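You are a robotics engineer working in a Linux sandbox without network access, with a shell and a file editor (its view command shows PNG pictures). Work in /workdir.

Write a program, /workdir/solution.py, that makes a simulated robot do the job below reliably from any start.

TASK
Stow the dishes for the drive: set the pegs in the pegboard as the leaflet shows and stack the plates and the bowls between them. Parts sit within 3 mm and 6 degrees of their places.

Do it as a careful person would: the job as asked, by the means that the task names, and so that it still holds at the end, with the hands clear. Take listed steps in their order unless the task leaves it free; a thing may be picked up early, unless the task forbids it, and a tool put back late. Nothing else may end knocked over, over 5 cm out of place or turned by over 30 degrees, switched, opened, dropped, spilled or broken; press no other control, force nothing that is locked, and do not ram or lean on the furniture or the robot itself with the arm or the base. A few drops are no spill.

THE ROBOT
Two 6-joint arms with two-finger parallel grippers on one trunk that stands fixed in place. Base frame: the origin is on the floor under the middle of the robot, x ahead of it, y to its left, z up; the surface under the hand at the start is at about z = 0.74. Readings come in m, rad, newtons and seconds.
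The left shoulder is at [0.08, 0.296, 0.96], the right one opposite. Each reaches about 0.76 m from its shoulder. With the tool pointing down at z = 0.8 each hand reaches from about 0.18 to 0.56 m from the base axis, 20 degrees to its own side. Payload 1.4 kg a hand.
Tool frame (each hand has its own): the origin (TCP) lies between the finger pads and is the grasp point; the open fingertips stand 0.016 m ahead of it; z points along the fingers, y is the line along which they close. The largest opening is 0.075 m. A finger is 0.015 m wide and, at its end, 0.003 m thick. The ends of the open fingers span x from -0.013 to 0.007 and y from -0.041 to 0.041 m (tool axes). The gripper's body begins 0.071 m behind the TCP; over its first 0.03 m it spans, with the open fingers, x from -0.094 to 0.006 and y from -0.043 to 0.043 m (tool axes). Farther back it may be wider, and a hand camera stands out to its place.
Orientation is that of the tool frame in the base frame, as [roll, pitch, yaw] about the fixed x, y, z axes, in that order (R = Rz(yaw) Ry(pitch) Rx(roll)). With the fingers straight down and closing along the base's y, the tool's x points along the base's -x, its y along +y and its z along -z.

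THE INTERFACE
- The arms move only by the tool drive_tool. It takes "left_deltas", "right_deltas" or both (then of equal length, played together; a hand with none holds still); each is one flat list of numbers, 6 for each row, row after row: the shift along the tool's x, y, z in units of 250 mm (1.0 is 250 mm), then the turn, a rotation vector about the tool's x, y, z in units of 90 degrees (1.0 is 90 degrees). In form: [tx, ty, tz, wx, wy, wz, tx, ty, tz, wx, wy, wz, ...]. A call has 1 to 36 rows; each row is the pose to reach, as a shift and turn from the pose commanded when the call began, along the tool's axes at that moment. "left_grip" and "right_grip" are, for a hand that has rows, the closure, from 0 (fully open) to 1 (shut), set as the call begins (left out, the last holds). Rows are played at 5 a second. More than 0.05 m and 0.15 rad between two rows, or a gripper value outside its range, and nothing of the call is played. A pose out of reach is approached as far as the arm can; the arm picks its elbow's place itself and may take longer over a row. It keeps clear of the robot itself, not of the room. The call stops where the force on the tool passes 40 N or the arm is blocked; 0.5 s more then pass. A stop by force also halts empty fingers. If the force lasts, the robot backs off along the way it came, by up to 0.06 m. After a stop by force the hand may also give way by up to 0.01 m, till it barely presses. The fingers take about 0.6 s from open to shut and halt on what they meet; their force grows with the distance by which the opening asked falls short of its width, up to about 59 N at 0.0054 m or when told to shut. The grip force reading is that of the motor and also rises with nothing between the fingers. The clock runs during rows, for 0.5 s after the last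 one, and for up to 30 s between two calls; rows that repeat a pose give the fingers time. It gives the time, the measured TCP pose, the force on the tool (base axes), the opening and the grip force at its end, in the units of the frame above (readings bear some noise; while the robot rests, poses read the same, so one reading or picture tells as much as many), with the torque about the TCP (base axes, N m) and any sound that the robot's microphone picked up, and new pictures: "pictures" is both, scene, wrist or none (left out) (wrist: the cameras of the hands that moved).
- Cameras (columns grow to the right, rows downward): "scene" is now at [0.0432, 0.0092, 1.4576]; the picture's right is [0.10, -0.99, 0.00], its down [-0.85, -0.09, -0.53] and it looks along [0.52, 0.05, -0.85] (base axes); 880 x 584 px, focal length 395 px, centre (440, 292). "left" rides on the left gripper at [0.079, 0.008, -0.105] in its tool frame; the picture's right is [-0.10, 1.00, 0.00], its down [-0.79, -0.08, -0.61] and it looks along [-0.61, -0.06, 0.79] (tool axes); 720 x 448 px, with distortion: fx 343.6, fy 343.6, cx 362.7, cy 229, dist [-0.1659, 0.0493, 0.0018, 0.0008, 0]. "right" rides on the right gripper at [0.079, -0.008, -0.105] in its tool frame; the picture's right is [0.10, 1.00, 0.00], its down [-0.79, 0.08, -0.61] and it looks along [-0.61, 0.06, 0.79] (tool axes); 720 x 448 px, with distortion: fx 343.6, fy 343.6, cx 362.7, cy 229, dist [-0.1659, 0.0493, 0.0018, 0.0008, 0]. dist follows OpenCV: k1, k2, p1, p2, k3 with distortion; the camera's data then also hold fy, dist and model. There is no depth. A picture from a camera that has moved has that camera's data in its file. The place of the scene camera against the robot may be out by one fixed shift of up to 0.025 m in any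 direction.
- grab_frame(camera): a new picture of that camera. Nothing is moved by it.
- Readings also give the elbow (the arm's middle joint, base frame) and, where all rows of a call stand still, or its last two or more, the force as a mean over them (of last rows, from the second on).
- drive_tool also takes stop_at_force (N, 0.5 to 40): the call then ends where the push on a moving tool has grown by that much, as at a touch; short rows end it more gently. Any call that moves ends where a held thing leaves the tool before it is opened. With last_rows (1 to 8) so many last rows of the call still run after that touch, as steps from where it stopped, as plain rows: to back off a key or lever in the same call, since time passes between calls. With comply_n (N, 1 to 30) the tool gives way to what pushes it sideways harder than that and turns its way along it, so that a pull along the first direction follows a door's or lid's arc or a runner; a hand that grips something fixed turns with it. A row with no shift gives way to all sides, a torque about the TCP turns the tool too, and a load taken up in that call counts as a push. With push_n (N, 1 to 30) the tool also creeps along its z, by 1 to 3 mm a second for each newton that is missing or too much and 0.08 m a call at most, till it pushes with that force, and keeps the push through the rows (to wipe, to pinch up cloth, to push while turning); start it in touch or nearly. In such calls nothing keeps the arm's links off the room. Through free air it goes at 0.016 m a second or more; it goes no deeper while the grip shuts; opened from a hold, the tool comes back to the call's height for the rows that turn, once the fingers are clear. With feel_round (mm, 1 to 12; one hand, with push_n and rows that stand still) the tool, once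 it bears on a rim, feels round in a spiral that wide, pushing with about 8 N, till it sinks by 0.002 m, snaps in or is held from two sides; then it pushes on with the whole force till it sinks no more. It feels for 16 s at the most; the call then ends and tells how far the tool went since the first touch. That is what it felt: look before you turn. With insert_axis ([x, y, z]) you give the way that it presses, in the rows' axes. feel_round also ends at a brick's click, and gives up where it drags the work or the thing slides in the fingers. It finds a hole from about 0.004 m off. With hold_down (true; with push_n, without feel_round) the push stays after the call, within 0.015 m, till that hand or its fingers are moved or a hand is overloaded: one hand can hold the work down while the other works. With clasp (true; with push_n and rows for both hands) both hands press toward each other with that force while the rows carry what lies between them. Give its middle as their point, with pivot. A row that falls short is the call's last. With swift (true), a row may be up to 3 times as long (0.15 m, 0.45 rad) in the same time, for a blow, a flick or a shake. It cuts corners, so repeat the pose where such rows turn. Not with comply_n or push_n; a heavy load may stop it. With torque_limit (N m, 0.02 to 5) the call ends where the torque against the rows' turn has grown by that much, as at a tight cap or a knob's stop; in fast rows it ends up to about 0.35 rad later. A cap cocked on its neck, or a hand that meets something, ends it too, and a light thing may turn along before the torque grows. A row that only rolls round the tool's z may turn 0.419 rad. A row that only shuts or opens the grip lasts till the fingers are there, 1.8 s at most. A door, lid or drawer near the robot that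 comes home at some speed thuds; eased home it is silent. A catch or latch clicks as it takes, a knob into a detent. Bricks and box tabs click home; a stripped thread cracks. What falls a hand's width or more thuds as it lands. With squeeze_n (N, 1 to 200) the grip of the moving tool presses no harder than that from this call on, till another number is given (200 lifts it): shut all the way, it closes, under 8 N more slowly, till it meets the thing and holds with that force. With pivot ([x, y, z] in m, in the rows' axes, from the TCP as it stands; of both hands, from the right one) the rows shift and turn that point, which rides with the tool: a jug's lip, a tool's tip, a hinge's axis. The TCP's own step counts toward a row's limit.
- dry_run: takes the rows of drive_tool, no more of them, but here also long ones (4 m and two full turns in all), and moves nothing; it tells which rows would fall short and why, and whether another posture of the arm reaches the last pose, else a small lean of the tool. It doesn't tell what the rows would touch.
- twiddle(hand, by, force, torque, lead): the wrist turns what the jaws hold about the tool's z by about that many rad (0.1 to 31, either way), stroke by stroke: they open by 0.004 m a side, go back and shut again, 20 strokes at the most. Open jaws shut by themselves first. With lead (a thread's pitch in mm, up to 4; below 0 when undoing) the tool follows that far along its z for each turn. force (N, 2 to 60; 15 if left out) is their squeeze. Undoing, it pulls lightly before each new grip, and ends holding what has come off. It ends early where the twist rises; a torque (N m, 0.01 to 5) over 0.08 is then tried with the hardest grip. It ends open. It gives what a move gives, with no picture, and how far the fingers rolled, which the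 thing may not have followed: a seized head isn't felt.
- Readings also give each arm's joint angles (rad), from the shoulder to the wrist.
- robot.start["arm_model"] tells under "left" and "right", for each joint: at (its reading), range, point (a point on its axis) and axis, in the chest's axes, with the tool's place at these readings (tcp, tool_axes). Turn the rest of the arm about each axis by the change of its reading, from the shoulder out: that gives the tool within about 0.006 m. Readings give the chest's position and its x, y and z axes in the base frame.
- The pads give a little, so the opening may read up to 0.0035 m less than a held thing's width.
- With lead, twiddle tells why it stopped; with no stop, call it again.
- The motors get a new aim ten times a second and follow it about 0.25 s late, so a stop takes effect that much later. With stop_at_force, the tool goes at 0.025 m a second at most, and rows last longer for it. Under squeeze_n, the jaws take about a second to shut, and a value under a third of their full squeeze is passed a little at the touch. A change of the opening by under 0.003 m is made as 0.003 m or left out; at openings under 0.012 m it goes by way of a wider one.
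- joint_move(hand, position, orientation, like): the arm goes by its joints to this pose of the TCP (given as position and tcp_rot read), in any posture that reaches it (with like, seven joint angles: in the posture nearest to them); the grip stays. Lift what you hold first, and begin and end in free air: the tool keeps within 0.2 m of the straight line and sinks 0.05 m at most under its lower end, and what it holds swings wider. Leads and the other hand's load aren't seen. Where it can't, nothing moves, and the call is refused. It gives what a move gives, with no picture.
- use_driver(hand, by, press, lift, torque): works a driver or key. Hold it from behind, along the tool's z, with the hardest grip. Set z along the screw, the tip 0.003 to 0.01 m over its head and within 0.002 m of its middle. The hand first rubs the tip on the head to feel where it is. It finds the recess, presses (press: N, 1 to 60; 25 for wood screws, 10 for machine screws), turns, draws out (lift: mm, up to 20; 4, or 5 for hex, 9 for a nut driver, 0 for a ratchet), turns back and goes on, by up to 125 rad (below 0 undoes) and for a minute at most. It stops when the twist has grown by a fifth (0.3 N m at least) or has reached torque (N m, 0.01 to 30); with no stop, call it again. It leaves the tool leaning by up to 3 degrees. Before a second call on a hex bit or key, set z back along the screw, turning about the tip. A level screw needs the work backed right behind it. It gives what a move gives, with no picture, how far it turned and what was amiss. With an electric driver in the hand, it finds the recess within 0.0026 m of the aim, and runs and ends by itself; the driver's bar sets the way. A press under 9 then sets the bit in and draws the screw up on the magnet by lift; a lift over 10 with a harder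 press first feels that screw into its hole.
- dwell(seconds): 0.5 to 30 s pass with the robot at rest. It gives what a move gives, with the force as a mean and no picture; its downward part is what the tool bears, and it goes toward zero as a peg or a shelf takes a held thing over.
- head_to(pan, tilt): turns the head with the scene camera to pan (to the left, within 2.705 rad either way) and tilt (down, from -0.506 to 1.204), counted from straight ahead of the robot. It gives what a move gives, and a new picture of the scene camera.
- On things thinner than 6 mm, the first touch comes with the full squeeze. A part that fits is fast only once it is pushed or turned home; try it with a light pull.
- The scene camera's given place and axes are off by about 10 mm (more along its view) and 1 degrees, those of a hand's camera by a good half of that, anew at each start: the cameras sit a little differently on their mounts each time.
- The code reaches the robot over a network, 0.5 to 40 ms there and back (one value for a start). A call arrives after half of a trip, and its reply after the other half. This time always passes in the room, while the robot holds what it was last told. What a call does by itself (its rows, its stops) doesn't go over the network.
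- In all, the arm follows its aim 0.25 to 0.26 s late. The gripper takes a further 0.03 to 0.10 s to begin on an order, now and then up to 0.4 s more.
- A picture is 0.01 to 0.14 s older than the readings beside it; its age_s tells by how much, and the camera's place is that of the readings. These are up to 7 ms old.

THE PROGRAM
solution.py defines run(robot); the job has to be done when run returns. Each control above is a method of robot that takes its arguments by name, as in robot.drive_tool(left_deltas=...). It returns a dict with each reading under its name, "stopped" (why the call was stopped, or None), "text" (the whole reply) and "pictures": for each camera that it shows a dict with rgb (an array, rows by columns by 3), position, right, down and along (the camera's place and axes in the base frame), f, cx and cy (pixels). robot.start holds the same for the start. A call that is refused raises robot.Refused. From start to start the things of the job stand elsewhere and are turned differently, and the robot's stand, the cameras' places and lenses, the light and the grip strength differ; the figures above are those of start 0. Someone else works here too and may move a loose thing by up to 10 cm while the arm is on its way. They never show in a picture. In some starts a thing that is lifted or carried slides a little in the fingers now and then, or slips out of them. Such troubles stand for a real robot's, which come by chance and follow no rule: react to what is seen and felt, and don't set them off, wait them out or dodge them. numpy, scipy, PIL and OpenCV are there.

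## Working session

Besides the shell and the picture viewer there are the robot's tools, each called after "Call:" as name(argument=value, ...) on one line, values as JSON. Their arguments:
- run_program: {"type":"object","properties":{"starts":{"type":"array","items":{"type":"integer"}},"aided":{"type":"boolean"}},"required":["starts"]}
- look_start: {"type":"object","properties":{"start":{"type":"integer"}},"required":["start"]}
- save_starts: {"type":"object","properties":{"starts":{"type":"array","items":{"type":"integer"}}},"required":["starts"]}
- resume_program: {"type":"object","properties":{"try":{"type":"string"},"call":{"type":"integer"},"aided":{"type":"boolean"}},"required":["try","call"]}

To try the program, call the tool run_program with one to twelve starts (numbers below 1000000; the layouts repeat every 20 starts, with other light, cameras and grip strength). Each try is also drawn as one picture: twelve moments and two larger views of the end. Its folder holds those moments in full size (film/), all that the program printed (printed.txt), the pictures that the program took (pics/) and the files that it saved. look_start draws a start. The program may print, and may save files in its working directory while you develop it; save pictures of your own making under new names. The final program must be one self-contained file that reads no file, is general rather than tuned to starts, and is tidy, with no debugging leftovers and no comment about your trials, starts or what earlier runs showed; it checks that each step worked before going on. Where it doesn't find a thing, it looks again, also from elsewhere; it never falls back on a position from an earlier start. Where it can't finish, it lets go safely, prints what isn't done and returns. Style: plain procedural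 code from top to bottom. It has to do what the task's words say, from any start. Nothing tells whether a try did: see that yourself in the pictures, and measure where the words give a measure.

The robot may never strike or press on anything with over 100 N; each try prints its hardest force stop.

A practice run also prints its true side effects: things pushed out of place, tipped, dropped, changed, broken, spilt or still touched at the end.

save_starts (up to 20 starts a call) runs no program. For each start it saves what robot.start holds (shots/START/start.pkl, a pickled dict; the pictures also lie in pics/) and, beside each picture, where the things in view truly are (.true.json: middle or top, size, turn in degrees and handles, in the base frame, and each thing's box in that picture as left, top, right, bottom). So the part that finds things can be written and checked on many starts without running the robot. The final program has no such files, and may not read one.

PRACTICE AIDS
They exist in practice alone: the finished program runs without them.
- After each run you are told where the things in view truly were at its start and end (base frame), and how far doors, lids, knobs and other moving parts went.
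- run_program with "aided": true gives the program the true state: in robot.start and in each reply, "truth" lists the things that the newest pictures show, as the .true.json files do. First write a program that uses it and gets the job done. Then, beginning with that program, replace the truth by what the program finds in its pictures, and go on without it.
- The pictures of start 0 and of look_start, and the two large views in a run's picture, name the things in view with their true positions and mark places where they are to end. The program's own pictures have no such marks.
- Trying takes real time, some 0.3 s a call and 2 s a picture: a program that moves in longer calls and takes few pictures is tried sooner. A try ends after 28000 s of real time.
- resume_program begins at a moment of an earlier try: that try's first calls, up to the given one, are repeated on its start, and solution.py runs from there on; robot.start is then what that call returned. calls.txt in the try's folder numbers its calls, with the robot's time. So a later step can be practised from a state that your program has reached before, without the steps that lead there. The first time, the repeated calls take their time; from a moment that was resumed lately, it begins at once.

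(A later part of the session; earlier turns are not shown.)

```bash
cd /workdir && cat src/40_plan.py src/50_travel.py src/55_survey.py
```

```text
# ---------------------------------------------------------------- planning

def hand_points(opening):
    """The hand as balls (x, y, z, radius) in the tool frame."""
    balls = [(0.087, 0, -0.117, 0.024), (0.05, 0, -0.117, 0.018), (0.01, 0, -0.117, 0.02)]
    balls += [(-0.044, 0, z, 0.04) for z in (-0.11, -0.14, -0.17, -0.2)]
    balls += [(x, y, z, 0.006) for x in np.linspace(-0.09, 0.003, 6) for y in np.linspace(-0.048, 0.048, 6) for z in (-0.072, -0.1)]
    for z in (0.016, 0.008, 0.0, -0.01, -0.02, -0.03, -0.04, -0.055):
        edge = np.interp(-z, [-0.016, 0.04, 0.055], [-0.008, -0.06, -0.094])
        thickness = np.interp(-z, [-0.016, 0.005, 0.015, 0.055], [0.003, 0.006, 0.01, 0.025])
        balls += [(x, side * (opening / 2 + out), z, 0) for side in (-1, 1) for out in (0, thickness)
                  for x in np.linspace(edge, 0.005, int(2 + (0.005 - edge) / 0.014))]
    return np.array(balls)


def thing_points(kind):
    """A peg or a dish as balls in its own frame."""
    if kind in PEG_LENGTH:
        return np.array([(0, 0, z, PEG_RADIUS) for z in np.linspace(0, PEG_LENGTH[kind] - PEG_RADIUS, 5)])
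    dish = DISH[kind]
    foot = dish["radius"] - (dish["height"] - 0.008) * np.tan(dish["slope"])
    points = np.r_[circle(dish["radius"], 0, 24), circle(foot, -dish["height"], 24), circle(foot / 2, -dish["height"], 8)]
    return np.c_[points, np.zeros(len(points))]


def stack_spot(kind, layer):
    return hole_places(STACK_NODE[kind]) + (DISH[kind]["height"] + layer * DISH[kind]["nesting"]) * UP


def stack_pose(kit, kind, layer):
    return kit["board"] @ frame(stack_spot(kind, layer))


def obstacles(kit, without=None, stacks=True):
    """What stands about, as upright cylinders (x, y, radius, top)."""
    things = [(thing["kind"], thing["pose"]) for thing in kit["loose"] if thing is not without]
    things += [(kind, node_pose(kit["board"], node)) for node, kind in kit["pegs"].items()]
    things += [(kind, stack_pose(kit, kind, count - 1)) for kind, count in kit["stacked"].items() if count and stacks]
    cylinders = [(*kit["board"][:2, 3], 0, 0)]
    for kind, pose in things:
        if kind in PEG_LENGTH:
            ends = apply(pose, [[0, 0, 0.005], [0, 0, PEG_LENGTH[kind] - 0.014]])
            cylinders += [(x, y, PEG_RADIUS, z + PEG_RADIUS) for x, y, z in ends]
        else:
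            cylinders.append((*pose[:2, 3], DISH[kind]["radius"], pose[2, 3] + DISH[kind]["radius"] * np.sin(lean(pose))))
    return np.array(cylinders)


def clearance(pose, balls, cylinders):
    points = apply(pose, balls[:, :3])[:, None]
    beside = np.hypot(points[..., 0] - cylinders[:, 0], points[..., 1] - cylinders[:, 1]) - cylinders[:, 2]
    above = points[..., 2] - cylinders[:, 3]
    gaps = np.hypot(np.maximum(beside, 0), np.maximum(above, 0)) + np.minimum(np.maximum(beside, above), 0)
    return (gaps.min(1) - balls[:, 3]).min()


def strain(arm, pose):
    """How awkward a pose of the tool is for the arm; infinite where it cannot take it."""
    wrist = apply(pose, [-0.044, 0, -0.166]) - arm_base(arm)
    axes = turn(-np.arctan2(wrist[1], wrist[0]) * UP) @ pose[:3, :3]
    dip, sway = np.arctan2(-axes[2, 2], axes[0, 2]), np.arcsin(axes[1, 2])
    roll = np.arctan2(axes[1, 0], axes[1, 1])
    out, rise = np.hypot(*wrist[:2]) - 0.02 - 0.074 * np.cos(dip), wrist[2] + 0.074 * np.sin(dip)
    stretch = np.hypot(out, rise)
    camera = np.hypot(*(apply(pose, [0.087, 0, -0.117]) - arm_base(arm))[:2])
    if stretch > 0.512 or abs(sway) > 1.2 or abs(roll) > 1.9 or camera < 0.15 or out < 0.08:
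        return np.inf
    bend = dip + np.arctan2(rise, out) - np.arccos(stretch / 0.516) + 0.24
    if abs(bend) > 1.43:
        return np.inf
    near_limits = np.maximum([(stretch - 0.48) / 0.018, (0.19 - camera) / 0.02, (bend - 1.25) / 0.12, (abs(roll) - 1.6) / 0.2], 0)
    return near_limits @ near_limits + (sway / 0.5) ** 2 + (roll / 1.1) ** 2


def grips(kind):
    """Ways to hold a thing: its pose in the tool frame, the room needed by the hand and its camera's view, and a cost."""
    found, in_sight = [], np.zeros((0, 3))
    if kind in PEG_LENGTH:
        opening, depth = (0.03, 0.017) if kind == "short" else (0.032, 0.023)
        in_sight = np.array([[-0.04, 0, 0.02], [0.04, 0, 0.02]])
        for tilt in np.radians(np.arange(5, 60, 5)):
            hand = hand_pose([0, 0, PEG_LENGTH[kind] - depth], 0, tilt) @ frame([0.001, 0, -0.011])
            found.append({"hold": invert(hand), "cost": ((tilt - 0.35) / 0.3) ** 2})
    else:
        opening, dish = 0.02, DISH[kind]
        for side in (-1, 1):
            for tilt in np.radians([0, 10, 20, 30, 40]):
                wall = hand_pose([0, -side * dish["radius"], 0], 0, 0, side * dish["slope"])
                hand = wall @ frame([0, 0, 0.013], turn([0, -tilt, 0])) @ frame([0.001, 0, -0.016])
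                found.append({"hold": invert(hand), "cost": ((tilt - 0.15) / 0.3) ** 2})
    for grip in found:
        view = np.c_[apply(grip["hold"], in_sight), np.full(len(in_sight), 0.012)]
        grip.update(kind=kind, opening=opening, balls=np.r_[hand_points(opening), view])
    return found


def best_hold(arm, kit, grip, place, cylinders):
    """The cheapest way for a grip to hold a thing at a place: the cost, and the thing's frame turned to suit it."""
    best = np.inf, None
    for yaw in np.arange(0, 2 * np.pi, np.pi / 20):
        pose = place @ spin(yaw) @ invert(grip["hold"])
        cost = strain(arm, pose)
        if cost >= best[0]:
            continue
        points = apply(pose, grip["balls"][:, :3])
        gap = min(clearance(pose, grip["balls"], cylinders), (points[:, 2] - grip["balls"][:, 3]).min() - BOARD_Z + 0.008)
        outside = max(points[:, 0].max() - kit["bounds"][0], points[:, 1].max() - kit["bounds"][1], kit["bounds"][2] - points[:, 1].min(), 0)
        cost += (max(0.007 - gap, 0) / 0.004) ** 2 + (outside / 0.02) ** 2
        if gap > -0.004 and cost < best[0]:
            best = cost, place @ spin(yaw)
    return best


def plan(kit, arms, kind, places):
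    """Share the loose things of a kind among the places, and return the first transfer."""
    things = [thing for thing in kit["loose"] if thing["kind"] == kind]
    ways, at_places = {}, obstacles(kit, stacks=kind in PEG_LENGTH)
    for arm in arms:
        for grip in grips(kind):
            takes = [best_hold(arm, kit, grip, thing["pose"], obstacles(kit, thing)) for thing in things]
            for p, place in enumerate(places):
                put_cost, put = best_hold(arm, kit, grip, place, at_places)
                for t, (take_cost, take) in enumerate(takes):
                    cost = min(grip["cost"] + take_cost + put_cost + 0.5 * arm["parked"], 100)
                    if (t, p) not in ways or cost < ways[t, p]["cost"]:
                        ways[t, p] = {"cost": cost, "arm": arm, "grip": grip, "thing": things[t], "take": take, "put": put, "index": p}
    orders = permutations(range(max(len(things), len(places))))
    shares = [[ways[t, p] for p, t in enumerate(order) if (t, p) in ways] for order in orders]
    share = [way for way in min(shares, key=lambda share: sum(way["cost"] for way in share)) if way["cost"] < 100]
    if not share:
        raise Trouble(f"no {NAME[kind]} was found within reach")
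    return share[0]


# ---------------------------------------------------------------- travel

def travel(kit, arm, goal, opening=None):
    """Rise, cross at the lowest height that clears everything, and come down to the goal."""
    start, balls, cylinders = tool_pose(arm), hand_points(max(arm["opening"], opening or 0)), obstacles(kit)
    height = min(start[2, 3], goal[2, 3] + 0.05)
    if arm["held"]:
        load = thing_points(arm["held"]["kind"])
        balls = np.r_[balls, np.c_[apply(arm["held"]["hold"], load[:, :3]), load[:, 3]]]
    while True:
        ends = [shifted(pose, max(height - pose[2, 3], 0) * UP) for pose in (start, goal)]
        poses = [swing(arm, *ends, share) for share in np.linspace(0, 1, 20)]
        if height > 0.98 or all(clearance(pose, balls, cylinders) > 0.02 for pose in poses):
            break
        height += 0.008
    move(arm, (ends[0], 0.012), (ends[1], 0.03), opening=opening)
    move(arm, (goal, 0.012), rest=3)


def park(kit, arm):
    """Draw the arm back to its own side, out of the other's way and out of the scene camera's view."""
    if not arm["parked"]:
        pose = tool_pose(arm)
        goal = hand_pose(arm_base(arm) * [1, 1, 0] + [0.12, 0.094 * arm["side"], 1.0], 0.65 * arm["side"], 0)
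        move(arm, (shifted(pose, np.clip(0.92 - pose[2, 3], 0, 0.08) * UP), 0.02), (goal, 0.04))
        arm["parked"] = True


# ---------------------------------------------------------------- the survey

def scene_view(kit):
    picture = kit["robot"].grab_frame(camera="scene")["pictures"]["scene"]
    return make_view(picture, camera_pose(picture) @ kit["scene_fix"], kit["gains"])


def first_look(kit):
    """Find the board, and correct the scene camera's colours and its pose so that the board lies level on the table."""
    pan, tilt = kit["robot"].start["head pan, tilt"]
    for aside, down in ((0, 0), (0.3, -0.1), (-0.3, -0.1), (0, -0.3)):
        if aside or down:
            kit["robot"].head_to(pan=pan + aside, tilt=tilt + down)
        view = scene_view(kit)
        seen, count = find_board(view, frame([0.55, 0.05, BOARD_Z]), 0.05, 0.02)
        if count >= 29:
            kit["board"] = level(seen, BOARD_Z)
            kit["scene_fix"] = invert(view["pose"]) @ kit["board"] @ invert(seen) @ view["pose"]
            kit["gains"] = white_balance(view, seen)
            return
    raise Trouble("the pegboard was not found")


def missing(kit, kind):
    if kind in PEG_LENGTH:
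        return sum(node not in kit["pegs"] for node in PEG_NODES[kind])
    return DISH[kind]["count"] - kit["stacked"][kind]


def survey(kit):
    """Find the things that are not yet in their places."""
    view = scene_view(kit)
    seen, count = find_board(view, kit["board"], 0.01, 0.003)
    if count >= 8 and apart(seen, kit["board"]) > 0.006:
        kit["board"] = level(seen, BOARD_Z)
    kit["loose"] = []
    for kind in COLOUR:
        if kind in PEG_LENGTH:
            height, placed = HOLDER_Z, [node_pose(kit["board"], node) for node in kit["pegs"]]
        else:
            height, placed = TABLE_Z + DISH[kind]["height"], [stack_pose(kit, kind, 0)] * kit["stacked"][kind]
        found = find_upright(view, kind, np.r_[kit["board"][:2, 3] - [0.08, 0], height], (0.28, 0.52))
        found = [pose for pose in found if all(apart(pose, other) > 0.025 for other in placed)]
        kit["loose"] += [{"kind": kind, "pose": pose} for pose in found[:missing(kit, kind)]]
    sides = [kit["board"][1, 3] + way for way in (0.25, -0.25)] + [thing["pose"][1, 3] for thing in kit["loose"]]
    kit["bounds"] = kit["board"][0, 3] + 0.18, max(sides) + 0.1, min(sides) - 0.06
```

```bash
cd /workdir && cat src/60_calibration.py src/70_steps.py src/80_run.py
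```

```text
# ---------------------------------------------------------------- calibration

def fingertip_places(opening):
    return np.array([FINGERTIP * [1, side, 1] + [0, side * opening / 2, 0] for side in (-1, 1)])


def find_fingertips(arm, views):
    """Pixels of the two open fingertips: the ends of what is dark in all the views."""
    brightest = np.max([view["rgb"][..., 0] for view in views], axis=0)
    tips = []
    for guess in project({**views[0], "pose": arm["mount"]}, fingertip_places(FULL_OPENING)):
        left, top = np.round(guess).astype(int) - 36
        window = cv2.resize(brightest[top:top + 72, left:left + 72], None, fx=4, fy=4, interpolation=cv2.INTER_LINEAR)
        dark, light = np.percentile(window, [3, 50])
        _, labels, boxes, _ = cv2.connectedComponentsWithStats((window < 0.6 * dark + 0.4 * light).astype(np.uint8))
        rows, columns = np.nonzero(labels == 1 + np.argmax(boxes[1:, 4]))
        end = rows < rows.min() + 12
        tips.append([left + (columns[end].mean() - 1.5) / 4, top + (rows.min() - 2) / 4])
    return np.array(tips)


def refit_arm(arm, view):
    """Fit the arm's errors to its sightings of the board and of its own fingertips. Returns the worst miss."""
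    spread = np.r_[[0.03, 0.015, 0.015, 0.035, 0.03, 0.035], [0.005] * 3, [0.008] * 3, [0.01, 0.015, 0.03], [0.02, 0.02, 0.003]]

    def misses(errors):
        mount = nudge(errors[6:12]) @ arm["mount"]
        return np.array([pose_error(true_forward(arm, q, errors)[0] @ mount @ seen, board) * [1, 1, 1, 0.25, 0.25, 0.25]
                         for q, seen, board in arm["sightings"]])

    def residuals(x):
        tips = np.zeros(0)
        if arm["tips"] is not None:
            mount = nudge((x * spread)[6:12]) @ arm["mount"]
            tips = project({**view, "pose": mount}, fingertip_places(FULL_OPENING)) - arm["tips"]
        return np.r_[misses(x * spread).ravel() / 0.001, tips.ravel() / 0.7, x]

    arm["errors"] = least_squares(residuals, arm["errors"] / spread, max_nfev=12).x * spread
    return np.linalg.norm(misses(arm["errors"]), axis=1).max()


def looking_pose(arm, target, height, yaw, tilt, roll=0.0):
    """A pose within reach from which the hand's camera sees the target above the fingers."""
    for more in np.arange(0, 0.8, 0.05):
        pose = hand_pose([0, 0, height], azimuth(arm, target) + yaw * arm["side"], tilt + more, roll * arm["side"])
        camera = pose @ arm["mount"]
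        ray = camera[:3, :3] @ [0, -0.3, 1]
        pose = shifted(pose, target[:3, 3] - camera[:3, 3] - ray * (target[2, 3] - camera[2, 3]) / ray[2])
        if strain(arm, pose) < 3:
            break
    return pose


def calibrate(kit, arm):
    """Look at the board in several postures and fit the arm's errors to what the hand's camera sees."""
    board, views = kit["board"], []
    arm["sightings"] = []
    for posture in ((0.95, 0, 0.15, 0), (0.91, 0.8, 0.1, -0.2), (0.89, 0.1, 0.5, 0), (0.9, -0.8, 0.1, 0.2), (0.89, -0.2, -0.05, -0.25)):
        move(arm, (looking_pose(arm, board @ frame([0, 0.04 * arm["side"], 0]), *posture), 0.035), rest=6, opening=FULL_OPENING)
        view = hand_view(arm)
        seen, count = find_board(view, board, 0.03, 0.05)
        views.append(view)
        if count >= 10:
            if not arm["sightings"]:
                arm["gains"] = arm["gains"] * white_balance(view, seen)
            arm["sightings"].append((arm["q"], invert(view["pose"]) @ seen, board))
            refit_arm(arm, view)
    arm["tips"] = find_fingertips(arm, views)
    if len(arm["sightings"]) < 3 or refit_arm(arm, view) > 0.008:
        raise Trouble(f"the {arm['name']} arm could not be calibrated")
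    arm["calibrated"] = True


# ---------------------------------------------------------------- taking and placing

def pinched(hold):
    """A peg's pose in the hand, made to lie midway between the pads and along them."""
    return shifted(upright(hold, unit(hold[:3, 2] * [1, 0, 1])), [0, -hold[1, 3], 0])


def held_pose(arm, view):
    """Measure anew how the held thing sits in the hand, and return its pose. It may have slid between the pads."""
    held, tool = arm["held"], tool_pose(arm)
    if held["kind"] in PEG_LENGTH:
        spread, reaches = np.array([0.003, 0.0005, 0.003, 0.008, 0.03, 1e-4]), (6, 3, 2, 2)
    else:
        spread, reaches = np.array([0.004, 0.004, 0.004, 0.05, 0.05, 1e-4]), (14, 7, 4, 2, 2)

    def fit(hold):
        return *fit_body(view, held["kind"], tool @ hold, tool @ hold, spread, reaches), hold

    pose, agreement, hold = fit(held["taken"])
    if agreement < 0.42:
        slides = [nudge([x, 0, z, 0, pivot, 0]) for x in (-0.005, 0, 0.005) for z in (-0.005, 0, 0.005, 0.01) for pivot in np.linspace(-0.36, 0.36, 7)]
        slid = max((fit(slide @ hold) for slide in slides), key=lambda result: result[1])
        if slid[1] > agreement + 0.06:
            pose, agreement, held["taken"] = slid
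    if agreement < 0.25:
        raise Trouble(f"the {NAME[held['kind']]} is not seen in the hand")
    held["hold"] = invert(tool) @ pose
    return pose


def board_from(kit, arm, view):
    """The board's pose as this arm reckons places in its present posture."""
    seen, count = find_board(view, arm["board"])
    if count >= 8 and apart(seen, kit["board"]) > 0.015:
        raise Trouble("the board is not where it was")
    if count < 8:
        seen = track_board(view, arm["board"])
    if seen is not None:
        arm["board"] = seen
    return arm["board"]


def take(kit, arm, way):
    """Find the thing with the hand's camera, grip it and lift it a little."""
    grip, kind, place = way["grip"], way["grip"]["kind"], way["take"]
    reach, rise = (0.016, 0.045) if kind in PEG_LENGTH else (0.04, 0.035)
    for _ in range(3):
        travel(kit, arm, shifted(place @ invert(grip["hold"]), rise * UP), grip["opening"])
        found = find_upright(hand_view(arm), kind, place[:3, 3], (reach, reach))
        if not found:
            raise Trouble(f"the {NAME[kind]} is not where it was")
        shift = found[0][:3, 3] - place[:3, 3]
        place = shifted(place, shift)
        if np.linalg.norm(shift) < 0.012:
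            break
    goal = place @ invert(grip["hold"])
    move(arm, (shifted(goal, (rise - 0.01) * UP), 0.006), (goal, 0.007))
    settle(arm, np.zeros(3), goal[:3, 3], 0.0012)
    set_fingers(arm, 0.0)
    if kind in PEG_LENGTH and abs(arm["opening"] - 0.0185) > 0.003:
        raise Trouble(f"the {NAME[kind]} was missed")
    hold = invert(tool_pose(arm)) @ place
    hold = pinched(hold) if kind in PEG_LENGTH else hold
    arm["held"] = {"kind": kind, "hold": hold, "taken": hold}
    kit["loose"] = [thing for thing in kit["loose"] if thing is not way["thing"]]
    move(arm, (shifted(tool_pose(arm), 0.02 * UP), 0.005), rest=0)


def over(arm, place, height):
    """The tool's pose from which a turn of the shoulder alone brings the held thing down to its place."""
    q = inverse(arm, place @ invert(arm["held"]["hold"]), arm["q"])[0]
    q[1] += height / true_forward(arm, q)[1][2, 1]
    return true_forward(arm, q)[0]


def sight(kit, arm, spot, point):
    """Take a picture. Returns the held thing's pose, a point of it in the tool frame, and the frame of a spot of the board."""
    view = hand_view(arm)
    thing = held_pose(arm, view)
    return thing, apply(arm["held"]["hold"], point), board_from(kit, arm, view) @ frame(spot)


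def line_up(kit, arm, spot, point, within, heights, clear=0.0):
    """Aim by sight, till a turn of the shoulder would lower a point of the upright thing onto a spot.

    The point ends within the range of heights above the spot, and wide corrections are made clear above it.
    Returns the point in the tool frame and the spot's place.
    """
    for _ in range(8):
        thing, tip, target = sight(kit, arm, spot, point)
        place, jacobian = point_jacobian(arm, tip)
        gap = place - target[:3, 3]
        miss = np.linalg.norm(gap - jacobian[:, 1] * gap[2] / jacobian[2, 1])
        if lean(invert(target) @ thing) > 0.06 or miss > 0.007:
            if clear and gap[2] < clear / 2:
                lower(arm, tip, target[2, 3] + clear)
            goal = frame(target[:3, 3], upright(thing, target[:3, 2])[:3, :3]) @ frame(-point)
            move(arm, (over(arm, goal, clear), 0.004), rest=3)
        elif not heights[0] < gap[2] < heights[1]:
            settle(arm, tip, target[:3, 3] + jacobian[:, 1] * np.mean(heights) / jacobian[2, 1], 0.001)
        elif miss < within:
            break
        settle(arm, tip, target[:3, 3], 0.0005, hold_height=True)
    return tip, target[:3, 3]


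def let_go(arm, opening, way_out):
    set_fingers(arm, opening)
    arm["held"] = None
    pose = shifted(tool_pose(arm), 0.02 * way_out)
    move(arm, (pose, 0.005), (shifted(pose, 0.015 * UP), 0.01), rest=3)


def check_place(kit, arm, kind, spot):
    """Make sure that the thing just released sits upright at its spot of the board."""
    view = hand_view(arm)
    target = board_from(kit, arm, view) @ frame(spot)
    pose, agreement = fit_body(view, kind, target, target, np.array([0.004, 0.004, 0.004, 0.07, 0.07, 1e-4]))
    if agreement < 0.3 or np.linalg.norm(pose[:3, 3] - target[:3, 3]) > 0.004 or lean(invert(target) @ pose) > 0.09:
        raise Trouble(f"the {NAME[kind]} does not sit in its place")


def set_peg(kit, arm, place, node):
    """Peck with the pin until it goes into its hole, and push the peg home."""
    kind, hole, end = arm["held"]["kind"], hole_places(node), -PIN_LENGTH * UP
    travel(kit, arm, over(arm, shifted(place, PIN_LENGTH * UP), 0.016))
    for attempt in range(20):
        aside = 0.0004 * np.sqrt(max(attempt - 2, 0)) * turn(2.4 * attempt * UP)[0]
        pin, mouth = line_up(kit, arm, hole + aside, end, 0.0008, (0.002, 0.014), 0.016)
        if lower(arm, pin, mouth[2] - 0.008, tries=3, touching=True) < mouth[2] - 0.0035:
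            settle(arm, pin, mouth - (PIN_LENGTH + 0.003) * UP, 0.001, tries=1, touching=True)
        thing, pin, mouth = sight(kit, arm, hole, end)
        if 0.002 < thing[2, 3] - mouth[2, 3] < 0.008:
            press(arm, pin, -4 * UP)
            thing, pin, mouth = sight(kit, arm, hole, end)
        if thing[2, 3] - mouth[2, 3] < 0.003 and apart(thing, mouth) < 0.004:
            break
        lower(arm, pin, mouth[2, 3] + 0.008)
    else:
        raise Trouble(f"the {NAME[kind]} did not go into its hole")
    let_go(arm, 0.032, UP)
    check_place(kit, arm, kind, hole)
    kit["pegs"][node] = kind


def stack_dish(kit, arm, place):
    """Centre the dish between its pegs, lower it in stages and let it go."""
    kind = arm["held"]["kind"]
    spot = stack_spot(kind, kit["stacked"][kind])
    last = 0.005 if kit["stacked"][kind] else 0.0
    first = max(PEG_LENGTH[DISH[kind]["pegs"]] + 0.02 - spot[2], 0.03)
    travel(kit, arm, shifted(place @ invert(arm["held"]["hold"]), first * UP))
    line_up(kit, arm, spot + first * UP, np.zeros(3), 0.003, (-0.006, 0.006))
    line_up(kit, arm, spot + (first + last) / 2 * UP, np.zeros(3), 0.002, (-0.004, 0.004))
    centre, target = line_up(kit, arm, spot + last * UP, np.zeros(3), 0.0012, (-0.002, 0.006))
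    lower(arm, centre, target[2] - 0.002, tries=2, touching=True)
    let_go(arm, 0.016, unit(UP - tool_pose(arm)[:3, 2]))
    check_place(kit, arm, kind, spot)
    kit["stacked"][kind] += 1


def transfer(kit, arms, kind):
    """Bring one thing of a kind to its place."""
    nodes = [node for node in PEG_NODES.get(kind, []) if node not in kit["pegs"]]
    places = [node_pose(kit["board"], node) for node in nodes] or [stack_pose(kit, kind, kit["stacked"][kind])]
    way = plan(kit, arms, kind, places)
    arm = way["arm"]
    park(kit, arms[arm is arms[0]])
    take(kit, arm, way)
    arm["board"] = kit["board"]
    if nodes:
        set_peg(kit, arm, way["put"], nodes[way["index"]])
    else:
        stack_dish(kit, arm, way["put"])


# ---------------------------------------------------------------- the job

def work(kit, arms):
    for kind in COLOUR:
        while missing(kit, kind):
            transfer(kit, arms, kind)
    for arm in arms:
        park(kit, arm)


def run(robot):
    arms = [make_arm(robot, "left"), make_arm(robot, "right")]
    kit = {"robot": robot, "scene_fix": np.eye(4), "gains": np.ones(3), "loose": [], "pegs": {}, "stacked": dict.fromkeys(DISH, 0)}
    for arm in arms:
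        park(kit, arm)
    first_look(kit)
    survey(kit)
    for arm in arms[::-1]:
        park(kit, arms[arm is arms[0]])
        calibrate(kit, arm)
    work(kit, arms)
```

```bash
cd /workdir && cat mk.sh tr.sh exp/trace.py exp/rec.py res.py res2.py && ls && ls runs | tail -20
```

```text
#!/bin/bash
cd /workdir; cat src/[0-8]*.py exp/trace.py "$@" exp/rec.py > solution.py; python3 -c "import ast;ast.parse(open('solution.py').read())"; python3 -m pyflakes solution.py 2>/dev/null | head
#!/bin/bash
# tr.sh RUN from to
awk -v a=${2:-0} -v b=${3:-99999} '$1+0>=a && $1+0<=b' runs/$1/trace.txt | grep -v "find_board" | awk -v k="$5" '!($2=="CHECK" && k=="n")' | sed 's/, /,/g; s/  */ /g' | cut -c1-${4:-140}


# ---- tracing
def mm(x): return np.round(1000 * np.asarray(x, float), 1).tolist()
def dg(x): return np.round(np.degrees(np.asarray(x, float)), 1).tolist()
def snap(x):
    if isinstance(x, dict): return {k: snap(v) for k, v in x.items() if k not in ('robot', 'rgb', 'classes', 'balls')}
    if isinstance(x, (list, tuple)): return [snap(v) for v in x]
    return x
def wrap(name, say=None, before=None, keep=False):
    f = globals()[name]
    def g(*a, **k):
        if before: print(REC.n, name, before(*a, **k))
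        if keep: note(name, args=snap(a), kit=snap(KIT.get('kit')), arms=snap(KIT.get('arms')))
        r = f(*a, **k)
        if say: print(REC.n, '  ', name, say(r, *a, **k))
        return r
    globals()[name] = g
KIT = {'arms': []}
wrap('make_arm', say=lambda r, *a: KIT['arms'].append(r))
wrap('first_look', before=lambda kit: KIT.update(kit=kit), say=lambda r, kit: (mm(kit['board'][:3, 3]), dg(heading(kit['board'])), kit['gains']))
wrap('survey', say=lambda r, kit: [(t['kind'][0], mm(t['pose'][:2, 3])) for t in kit['loose']], keep=True)
wrap('refit_arm', say=lambda r, arm, v: (len(arm['sightings']), mm(r)))
wrap('calibrate', say=lambda r, kit, arm: (arm['name'], mm(arm['errors']), arm['gains']))
wrap('transfer', before=lambda kit, arms, kind: '======== %s t=%.0f real=%.0f' % (kind, REC.clock, _time.time() - REC.t0), keep=True)
wrap('plan', say=lambda w, *a: (w['arm']['name'], round(float(w['cost']), 1), mm(w['take'][:3, 3]), mm(w['put'][:3, 3]), dg(np.arcsin((w['put'] @ invert(w['grip']['hold']))[2, 0]))))
wrap('hand_view', say=None, keep=True)
wrap('find_board', say=lambda r, v, b, *a: (int(r[1]), None if r[0] is None else (mm(pose_error(r[0], b)[:3]), dg(pose_error(r[0], b)[3:]))))
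wrap('track_board', say=lambda r, v, b: None if r is None else (mm(pose_error(r, b)[:3]), dg(pose_error(r, b)[3:])))
wrap('sight', say=lambda r, kit, arm, spot, point: ('off', resid(arm, r[1], r[2][:3, 3]), 'thing', mm((invert(r[2]) @ r[0])[:3, 3]), 'axis', dg((invert(r[2]) @ r[0])[:2, 2]), 'hold', mm(arm['held']['hold'][:3, 3]), AG[0]))
wrap('find_upright', say=lambda r, v, kind, m, reach: [mm(p[:3, 3] - m) for p in r[:2]] if reach[0] < .2 else len(r))
0 and wrap('held_pose', say=lambda r, arm, v: (mm(arm['held']['hold'][:3, 3]), 'axis', dg(r[:2, 2]), 'at', mm(r[:3, 3]), AG[0]))
AG = [0]
_fb = fit_body
def fit_body(v, kind, start, prior, *a):
    r = _fb(v, kind, start, prior, *a); AG[0] = round(float(r[1]), 2)
    if sys._getframe(1).f_code.co_name not in ('find_upright', 'held_pose', 'fit'): print(REC.n, '   CHECK', mm((invert(prior) @ r[0])[:3, 3]), dg((invert(prior) @ r[0])[:2, 2]), AG[0])
    return r
import sys
def resid(arm, point, target):
    p, J = point_jacobian(arm, point); d = target - p
    return mm((d - J[:, 1] * d[2] / J[2, 1])[:2]), mm(d[2])
wrap('settle', before=lambda arm, point, target, *a, **k: resid(arm, point, target), say=lambda r, arm, point, target, *a, **k: resid(arm, point, target))
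wrap('lower', say=lambda r, arm, point, h, **k: (mm(h), 'off', mm(r - h), mm(point_jacobian(arm, point)[0])))
wrap('set_fingers', say=lambda r, arm, o: (mm(arm['opening']), REC.last[arm['name'] + '_gripper_force']))
wrap('let_go', before=lambda arm, *a: mm((tool_pose(arm) @ arm['held']['hold'])[:3, 3]), keep=True)
for _n in ('take', 'set_peg', 'stack_dish'): wrap(_n, keep=True)
main = run


# ---- development harness
import pickle, traceback, time as _time
np.set_printoptions(precision=4, suppress=True, linewidth=200)
NOTES = []
_out = open('trace.txt', 'w'); _print = print
def print(*a):
    _print(*a, file=_out, flush=True)
    t = ' '.join(map(str, a))
    if any(k in t for k in ('Trouble', 'Traceback', 'END', 'Error', 'TROUBLE', 'Not done', 'not done')): _print(t[-300:])
class Rec:
    def __init__(s, robot):
        s.r = robot; s.start = robot.start; s.Refused = robot.Refused; s.log = []; s.keep('start', {}, robot.start); s.n = 0; s.clock = 0; s.t0 = _time.time()
    def keep(s, name, kw, r):
        r = dict(r); r['pictures'] = {c: {k: v for k, v in p.items() if k != 'rgb'} | {'png': cv2.imencode('.png', np.asarray(p['rgb']), [cv2.IMWRITE_PNG_COMPRESSION, 1])[1]} for c, p in r.get('pictures', {}).items()}
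        s.log.append((name, kw, r))
    def __getattr__(s, name):
        def f(**kw):
            t = _time.time(); r = getattr(s.r, name)(**kw); r['real'] = _time.time() - t; s.keep(name, kw, r); s.n += 1; s.last = r; s.clock = r.get('time_s', s.clock)
            if r.get('stopped') or 'sound' in r.get('text', '') or 'heard' in r.get('text', ''): print(s.n, '!!', r.get('stopped'), [l for l in r['text'].split(chr(10)) if 'sound' in l or 'heard' in l])
            return r
        return f
def note(tag, **kw):
    NOTES.append((len(REC.log) - 1, tag, pickle.loads(pickle.dumps(kw))))
def bare(arm): return {k: v for k, v in arm.items() if k != 'robot'}
def truth(r, name): return [t for t in r['truth'] if t['name'] == name]
def run(robot):
    global REC
    REC = Rec(robot)
    try:
        main(REC)
    except Exception:
        print(traceback.format_exc()[-400:])
    finally:
        print('END t=%.0f real=%.0f' % (REC.clock, _time.time() - REC.t0)); pickle.dump((REC.log, NOTES), open('log.pkl', 'wb'))
# usage: res.py RUN N  -> writes exp/resume.py to go on from the N-th 'transfer' note of that run
import sys,base64
from dev import *
log,notes=pickle.load(open(f'runs/{sys.argv[1]}/log.pkl','rb'));d=[n for n in notes if n[1]=='transfer'][int(sys.argv[2])]
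open('exp/resume.py','w').write('''
STATE = __import__("pickle").loads(__import__("base64").b64decode(%r))
def main(robot):
    kit, arms = STATE['kit'], STATE['arms']; kit['robot'] = robot
    for arm in arms: arm['robot'] = robot; read_arm(arm, robot.start) if arm['name'] + '_position' in robot.start else None
    KIT.update(kit=kit, arms=arms)
    work(kit, arms)
'''%base64.b64encode(pickle.dumps(d[2])))
print('call',d[0],log[d[0]][0])
# usage: res2.py RUN CALL  -> STATE from the hand_view note before that grab_frame call
import sys,base64,pickle
log,notes=pickle.load(open(f'runs/{sys.argv[1]}/log.pkl','rb'));d=[n for n in notes if n[1]=='hand_view' and n[0]==int(sys.argv[2])-1][-1]
open('exp/state.py','w').write('''
STATE = __import__("pickle").loads(__import__("base64").b64decode(%r))
def restore(robot):
    kit, arms = STATE['kit'], STATE['arms']; kit['robot'] = robot
    for arm in arms: arm['robot'] = robot
    KIT.update(kit=kit, arms=arms)
    return kit, arms
'''%base64.b64encode(pickle.dumps(d[2])))
a1.py
a10.py
a2.py
a3.py
a4.py
a5.py
a6.py
a7.py
a8.py
a9.py
b1.py
b2.py
b3.py
b4.py
b5.py
b6.py
calls.py
cmp.py
dev.py
emb.py
exp
f1.py
f2.py
fitshow.py
h1.py
h2.py
holes.py
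kin.py
lay.py
mk.sh
mont.py
old
pecks.py
pics
res.py
res2.py
runs
shots
show.py
solution.py
src
start0
tmp
tr.sh
005_start13
006_start0
007_start1
008_start0
009_start0
010_start0
011_start0
012_start0
013_start0
014_start0
014_start13
015_start0
016_start0
016_start13
016_start15
016_start7
017_start1
017_start13
017_start16
017_start7
```

```bash
cd /workdir && cat dev.py show.py fitshow.py holes.py a10.py lay.py && python3 lay.py
```

```text
import pickle,cv2,numpy as np,glob
from mont import mont
np.set_printoptions(precision=4,suppress=True,linewidth=200)
def load(d):
    log,notes=pickle.load(open(f'runs/{d}/log.pkl','rb'))
    for _,_,r in log:
        for p in r['pictures'].values(): p['rgb']=cv2.imdecode(p.pop('png'),1)
    return log,notes
def source(): return ''.join(open(f).read() for f in sorted(glob.glob('src/[0-8]*.py')))
def setup(run):
    g={};exec(source(),g);log,notes=load(run);return g,log,notes
def view_of(g,log,notes,i):
    """hand view for grab_frame at log index i, with its arm and kit"""
    n=[n for n in notes if n[1]=='hand_view' and n[0]==i-1][-1][2];arm=n['args'][0]
    v=g['make_view'](log[i][2]['pictures'][arm['name']],g['tool_pose'](arm)@g['nudge'](arm['errors'][6:12])@arm['mount'],arm['gains'],g['tool_pose'](arm) if arm['held'] else None)
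    return v,arm,n['kit']
PAL=np.array([[255,0,255],[40,40,40],[255,255,255],[100,160,100],[220,190,100],[110,50,0],[255,120,0],[0,160,160]],np.uint8)
def u8(v): return np.ascontiguousarray(np.clip(v['rgb'],0,255).astype(np.uint8))
import sys
from dev import *
g,log,notes=setup(sys.argv[1]);ims=[];lab=[]
cl='-c' in sys.argv
for a in sys.argv[2:]:
    if a=='-c':continue
    i=int(a);P=log[i][2]['pictures']
    if 'scene' in P: ims.append(P['scene']['rgb'][100:548,100:820]);lab.append(a);continue
    v,arm,kit=view_of(g,log,notes,i);ims.append(u8(v));lab.append(a)
    if cl: ims.append(PAL[v['classes']]);lab.append(a)
mont(ims,2 if len(ims)<5 else 3,'tmp/a.png',1 if len(ims)<5 else .8,lab)
import sys
from dev import *
g,log,notes=setup(sys.argv[1]);globals().update(g);ims=[]
for a in sys.argv[2:]:
    v,arm,kit=view_of(g,log,notes,int(a));kind=arm['held']['kind'];
    try: P=held_pose(arm,v)
    except Trouble: P=tool_pose(arm)@arm['held']['hold']
    pts,nor,ed,w=(trace_peg if kind in PEG_LENGTH else trace_rim)(v,P,kind,2)
    px=project(v,apply(P,pts));c=np.int32(px.mean(0));o=np.maximum(c-90,0);S=3
    for base in (u8(v),PAL[v['classes']]):
        im=cv2.resize(base[o[1]:o[1]+180,o[0]:o[0]+180],None,fx=S,fy=S,interpolation=cv2.INTER_CUBIC)
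        for p,e,ww in zip(px,ed,w):
            cv2.circle(im,tuple(np.int32((p-o+.5)*S).tolist()),1,(0,255,0),-1)
            if ww>.25: cv2.circle(im,tuple(np.int32((e-o+.5)*S).tolist()),1,(255,0,0),-1)
        ims.append(im)
mont(ims,len(ims) if len(ims)<3 else 4,'tmp/a.png',1 if len(ims)<3 else .85)
import sys
from dev import *
ims=[];lab=[]
for a in sys.argv[1:]:
    run,idx=a.split(':');g,log,notes=setup(run);globals().update(g)
    for i in idx.split(','):
        v,arm,kit=view_of(g,log,notes,int(i));im=u8(v);B=arm.get('board',kit['board'])
        for p in find_holes(v,B): cv2.circle(im,tuple(np.int32(p).tolist()),14,(255,0,0),1)
        for p in project(v,apply(B,hole_places(np.mgrid[:4,:8].reshape(2,-1).T))): cv2.circle(im,tuple(np.int32(p).tolist()),2,(0,255,0),-1)
        ims.append(im);lab.append(i)
mont(ims,2 if len(ims)<5 else 3,'tmp/a.png',1 if len(ims)<5 else .8,lab)
from dev import *
exec(source())
import lay,time,sys
class R:pass
def setup(s):
    rb=R();rb.start=pickle.load(open(f'shots/{s}/start.pkl','rb'));arms=[make_arm(rb,n) for n in('left','right')];T=lay.things(s)
    b=[t for t in T if t['name']=='dish pegboard'][0];B=frame([*b['centre'][:2],.754],turn(np.radians(b['yaw']+90)*UP))
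    kit={'board':B,'pegs':{},'stacked':{'plate':0,'bowl':0},'loose':[]}
    for k in COLOUR:
        z=HOLDER_Z if k in PEG_LENGTH else TABLE_Z+DISH[k]['height']
        kit['loose']+=[{'kind':k,'pose':frame([*t['centre'][:2],z])} for t in T if k in t['name']]
    P=np.array([t['pose'][:2,3] for t in kit['loose']]);kit['bounds']=(B[0,3]+.18,P[:,1].max()+.1,P[:,1].min()-.06)
    return kit,arms
def desc(w,kit):
    a=w['arm'];g=w['grip'];o=''
    for P,cy in((w['take'],obstacles(kit,w['thing'])),(w['put'],obstacles(kit,stacks=g['kind'] in PEG_LENGTH))):
        T=P@invert(g['hold']);q,m=inverse(a,T,np.array([0,.5,1.5,.8,1.57,0]))
        o+=' y%d c%d e%.1f%s'%(np.degrees(np.arctan2(-T[1,0],-T[0,0])),1000*clearance(T,g['balls'],cy),q[2],'!' if m>.001 else '')
    return '%s t%d %.0f'%(a['name'][0],np.degrees(np.arcsin(abs(T[2,0]))),w['cost'])+o
if __name__=='__main__':
  for s in map(int,sys.argv[1:]):
    kit,arms=setup(s);t0=time.time();print('start',s)
    for k in COLOUR:
        out=[]
        try:
          for n in range(4 if k in PEG_LENGTH else DISH[k]['count']):
            nodes=[x for x in PEG_NODES.get(k,[]) if x not in kit['pegs']]
            w=plan(kit,arms,k,[node_pose(kit['board'],x) for x in nodes] or [stack_pose(kit,k,n)]);out.append(desc(w,kit))
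            kit['loose']=[t for t in kit['loose'] if t is not w['thing']]
            if nodes: kit['pegs'][nodes[w['index']]]=k
            else: kit['stacked'][k]+=1
        except Trouble as e: out.append(str(e))
        print('  ',' | '.join(out))
    print(time.time()-t0)
import json,numpy as np,glob
def things(s):
    out=[]
    for c in('scene','left','right'):
        for t in json.load(open(f'shots/{s}/pics/000_{c}.true.json'))['things']:
            if not any(t['name']==o['name'] and np.allclose(t['centre'],o['centre'],atol=.002) for o in out): out.append(t)
    return out
if __name__=='__main__':
  for s in range(20):
    T=things(s);f=lambda n:[t for t in T if t['name']==n]
    b=f('dish pegboard')[0];pg=f('short peg')+f('tall peg');pg.sort(key=lambda t:-t['centre'][1])
    print(s,'B',b['centre'][:2],b['yaw']+90,'H',pg[0]['centre'][:2],pg[-1]['centre'][:2],len(pg),'P',[t['centre'][:2] for t in f('camping plate')],'W',[t['centre'][:2] for t in f('camping bowl')])
0 B [0.53, 0.131] 1.0 H [0.362, 0.232] [0.373, -0.047] 8 P [[0.411, 0.399], [0.584, 0.402]] W [[0.385, -0.168], [0.542, -0.254], [0.589, -0.129]]
1 B [0.552, -0.03] -1.0 H [0.386, 0.086] [0.349, -0.192] 8 P [[0.404, 0.231], [0.596, 0.268]] W [[0.376, -0.312], [0.578, -0.414], [0.519, -0.28]]
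2 B [0.501, 0.124] -3.0 H [0.359, 0.263] [0.353, -0.017] 8 P [[0.347, 0.437], [0.547, 0.438]] W [[0.342, -0.127], [0.418, -0.272], [0.487, -0.114]]
3 B [0.547, -0.046] 2.0 H [0.386, 0.088] [0.364, -0.191] 8 P [[0.399, 0.246], [0.677, 0.231]] W [[0.379, -0.308], [0.517, -0.42], [0.576, -0.286]]
4 B [0.578, 0.104] -1.0 H [0.387, 0.233] [0.377, -0.047] 8 P [[0.423, 0.377], [0.615, 0.408]] W [[0.383, -0.145], [0.519, -0.262], [0.56, -0.136]]
5 B [0.624, 0.168] -7.0 H [0.47, 0.295] [0.427, 0.018] 8 P [[0.479, 0.48], [0.684, 0.474]] W [[0.442, -0.077], [0.583, -0.226], [0.598, -0.08]]
6 B [0.582, 0.03] -4.0 H [0.42, 0.175] [0.421, -0.105] 8 P [[0.433, 0.342], [0.63, 0.306]] W [[0.384, -0.275], [0.595, -0.354], [0.555, -0.226]]
7 B [0.521, 0.137] -1.0 H [0.35, 0.256] [0.37, -0.023] 8 P [[0.379, 0.413], [0.63, 0.4]] W [[0.331, -0.157], [0.505, -0.283], [0.495, -0.133]]
8 B [0.59, -0.025] -2.0 H [0.377, 0.127] [0.389, -0.152] 8 P [[0.389, 0.247], [0.59, 0.313]] W [[0.382, -0.305], [0.529, -0.41], [0.577, -0.276]]
9 B [0.518, -0.025] -1.0 H [0.327, 0.125] [0.35, -0.154] 8 P [[0.351, 0.278], [0.552, 0.272]] W [[0.404, -0.267], [0.44, -0.422], [0.543, -0.267]]
10 B [0.676, 0.056] 6.0 H [0.495, 0.224] [0.452, -0.053] 8 P [[0.521, 0.377], [0.727, 0.383]] W [[0.471, -0.194], [0.649, -0.322], [0.692, -0.193]]
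11 B [0.532, 0.033] 4.0 H [0.361, 0.139] [0.338, -0.14] 8 P [[0.379, 0.326], [0.584, 0.306]] W [[0.326, -0.26], [0.48, -0.385], [0.581, -0.229]]
12 B [0.588, -0.045] 5.0 H [0.345, 0.087] [0.343, -0.193] 8 P [[0.407, 0.259], [0.623, 0.262]] W [[0.404, -0.285], [0.385, -0.43], [0.598, -0.306]]
13 B [0.468, 0.076] -1.0 H [0.333, 0.192] [0.333, -0.088] 8 P [[0.318, 0.371], [0.506, 0.366]] W [[0.338, -0.183], [0.39, -0.332], [0.556, -0.209]]
14 B [0.568, 0.118] -1.0 H [0.358, 0.25] [0.392, -0.028] 8 P [[0.422, 0.456], [0.6, 0.395]] W [[0.393, -0.126], [0.46, -0.272], [0.648, -0.14]]
15 B [0.475, 0.01] 2.0 H [0.33, 0.139] [0.314, -0.14] 8 P [[0.371, 0.332], [0.597, 0.276]] W [[0.42, -0.251], [0.369, -0.387], [0.545, -0.235]]
16 B [0.534, -0.043] 4.0 H [0.386, 0.083] [0.373, -0.196] 8 P [[0.402, 0.269], [0.599, 0.227]] W [[0.41, -0.289], [0.504, -0.429], [0.602, -0.286]]
17 B [0.52, 0.117] -9.0 H [0.31, 0.235] [0.352, -0.042] 8 P [[0.349, 0.415], [0.551, 0.433]] W [[0.378, -0.139], [0.548, -0.282], [0.572, -0.134]]
18 B [0.456, 0.174] 10.0 H [0.246, 0.32] [0.265, 0.04] 8 P [[0.318, 0.495], [0.503, 0.493]] W [[0.291, -0.075], [0.326, -0.228], [0.497, -0.088]]
19 B [0.621, 0.085] -5.0 H [0.402, 0.233] [0.451, -0.043] 8 P [[0.457, 0.358], [0.643, 0.361]] W [[0.503, -0.189], [0.557, -0.34], [0.663, -0.193]]
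```

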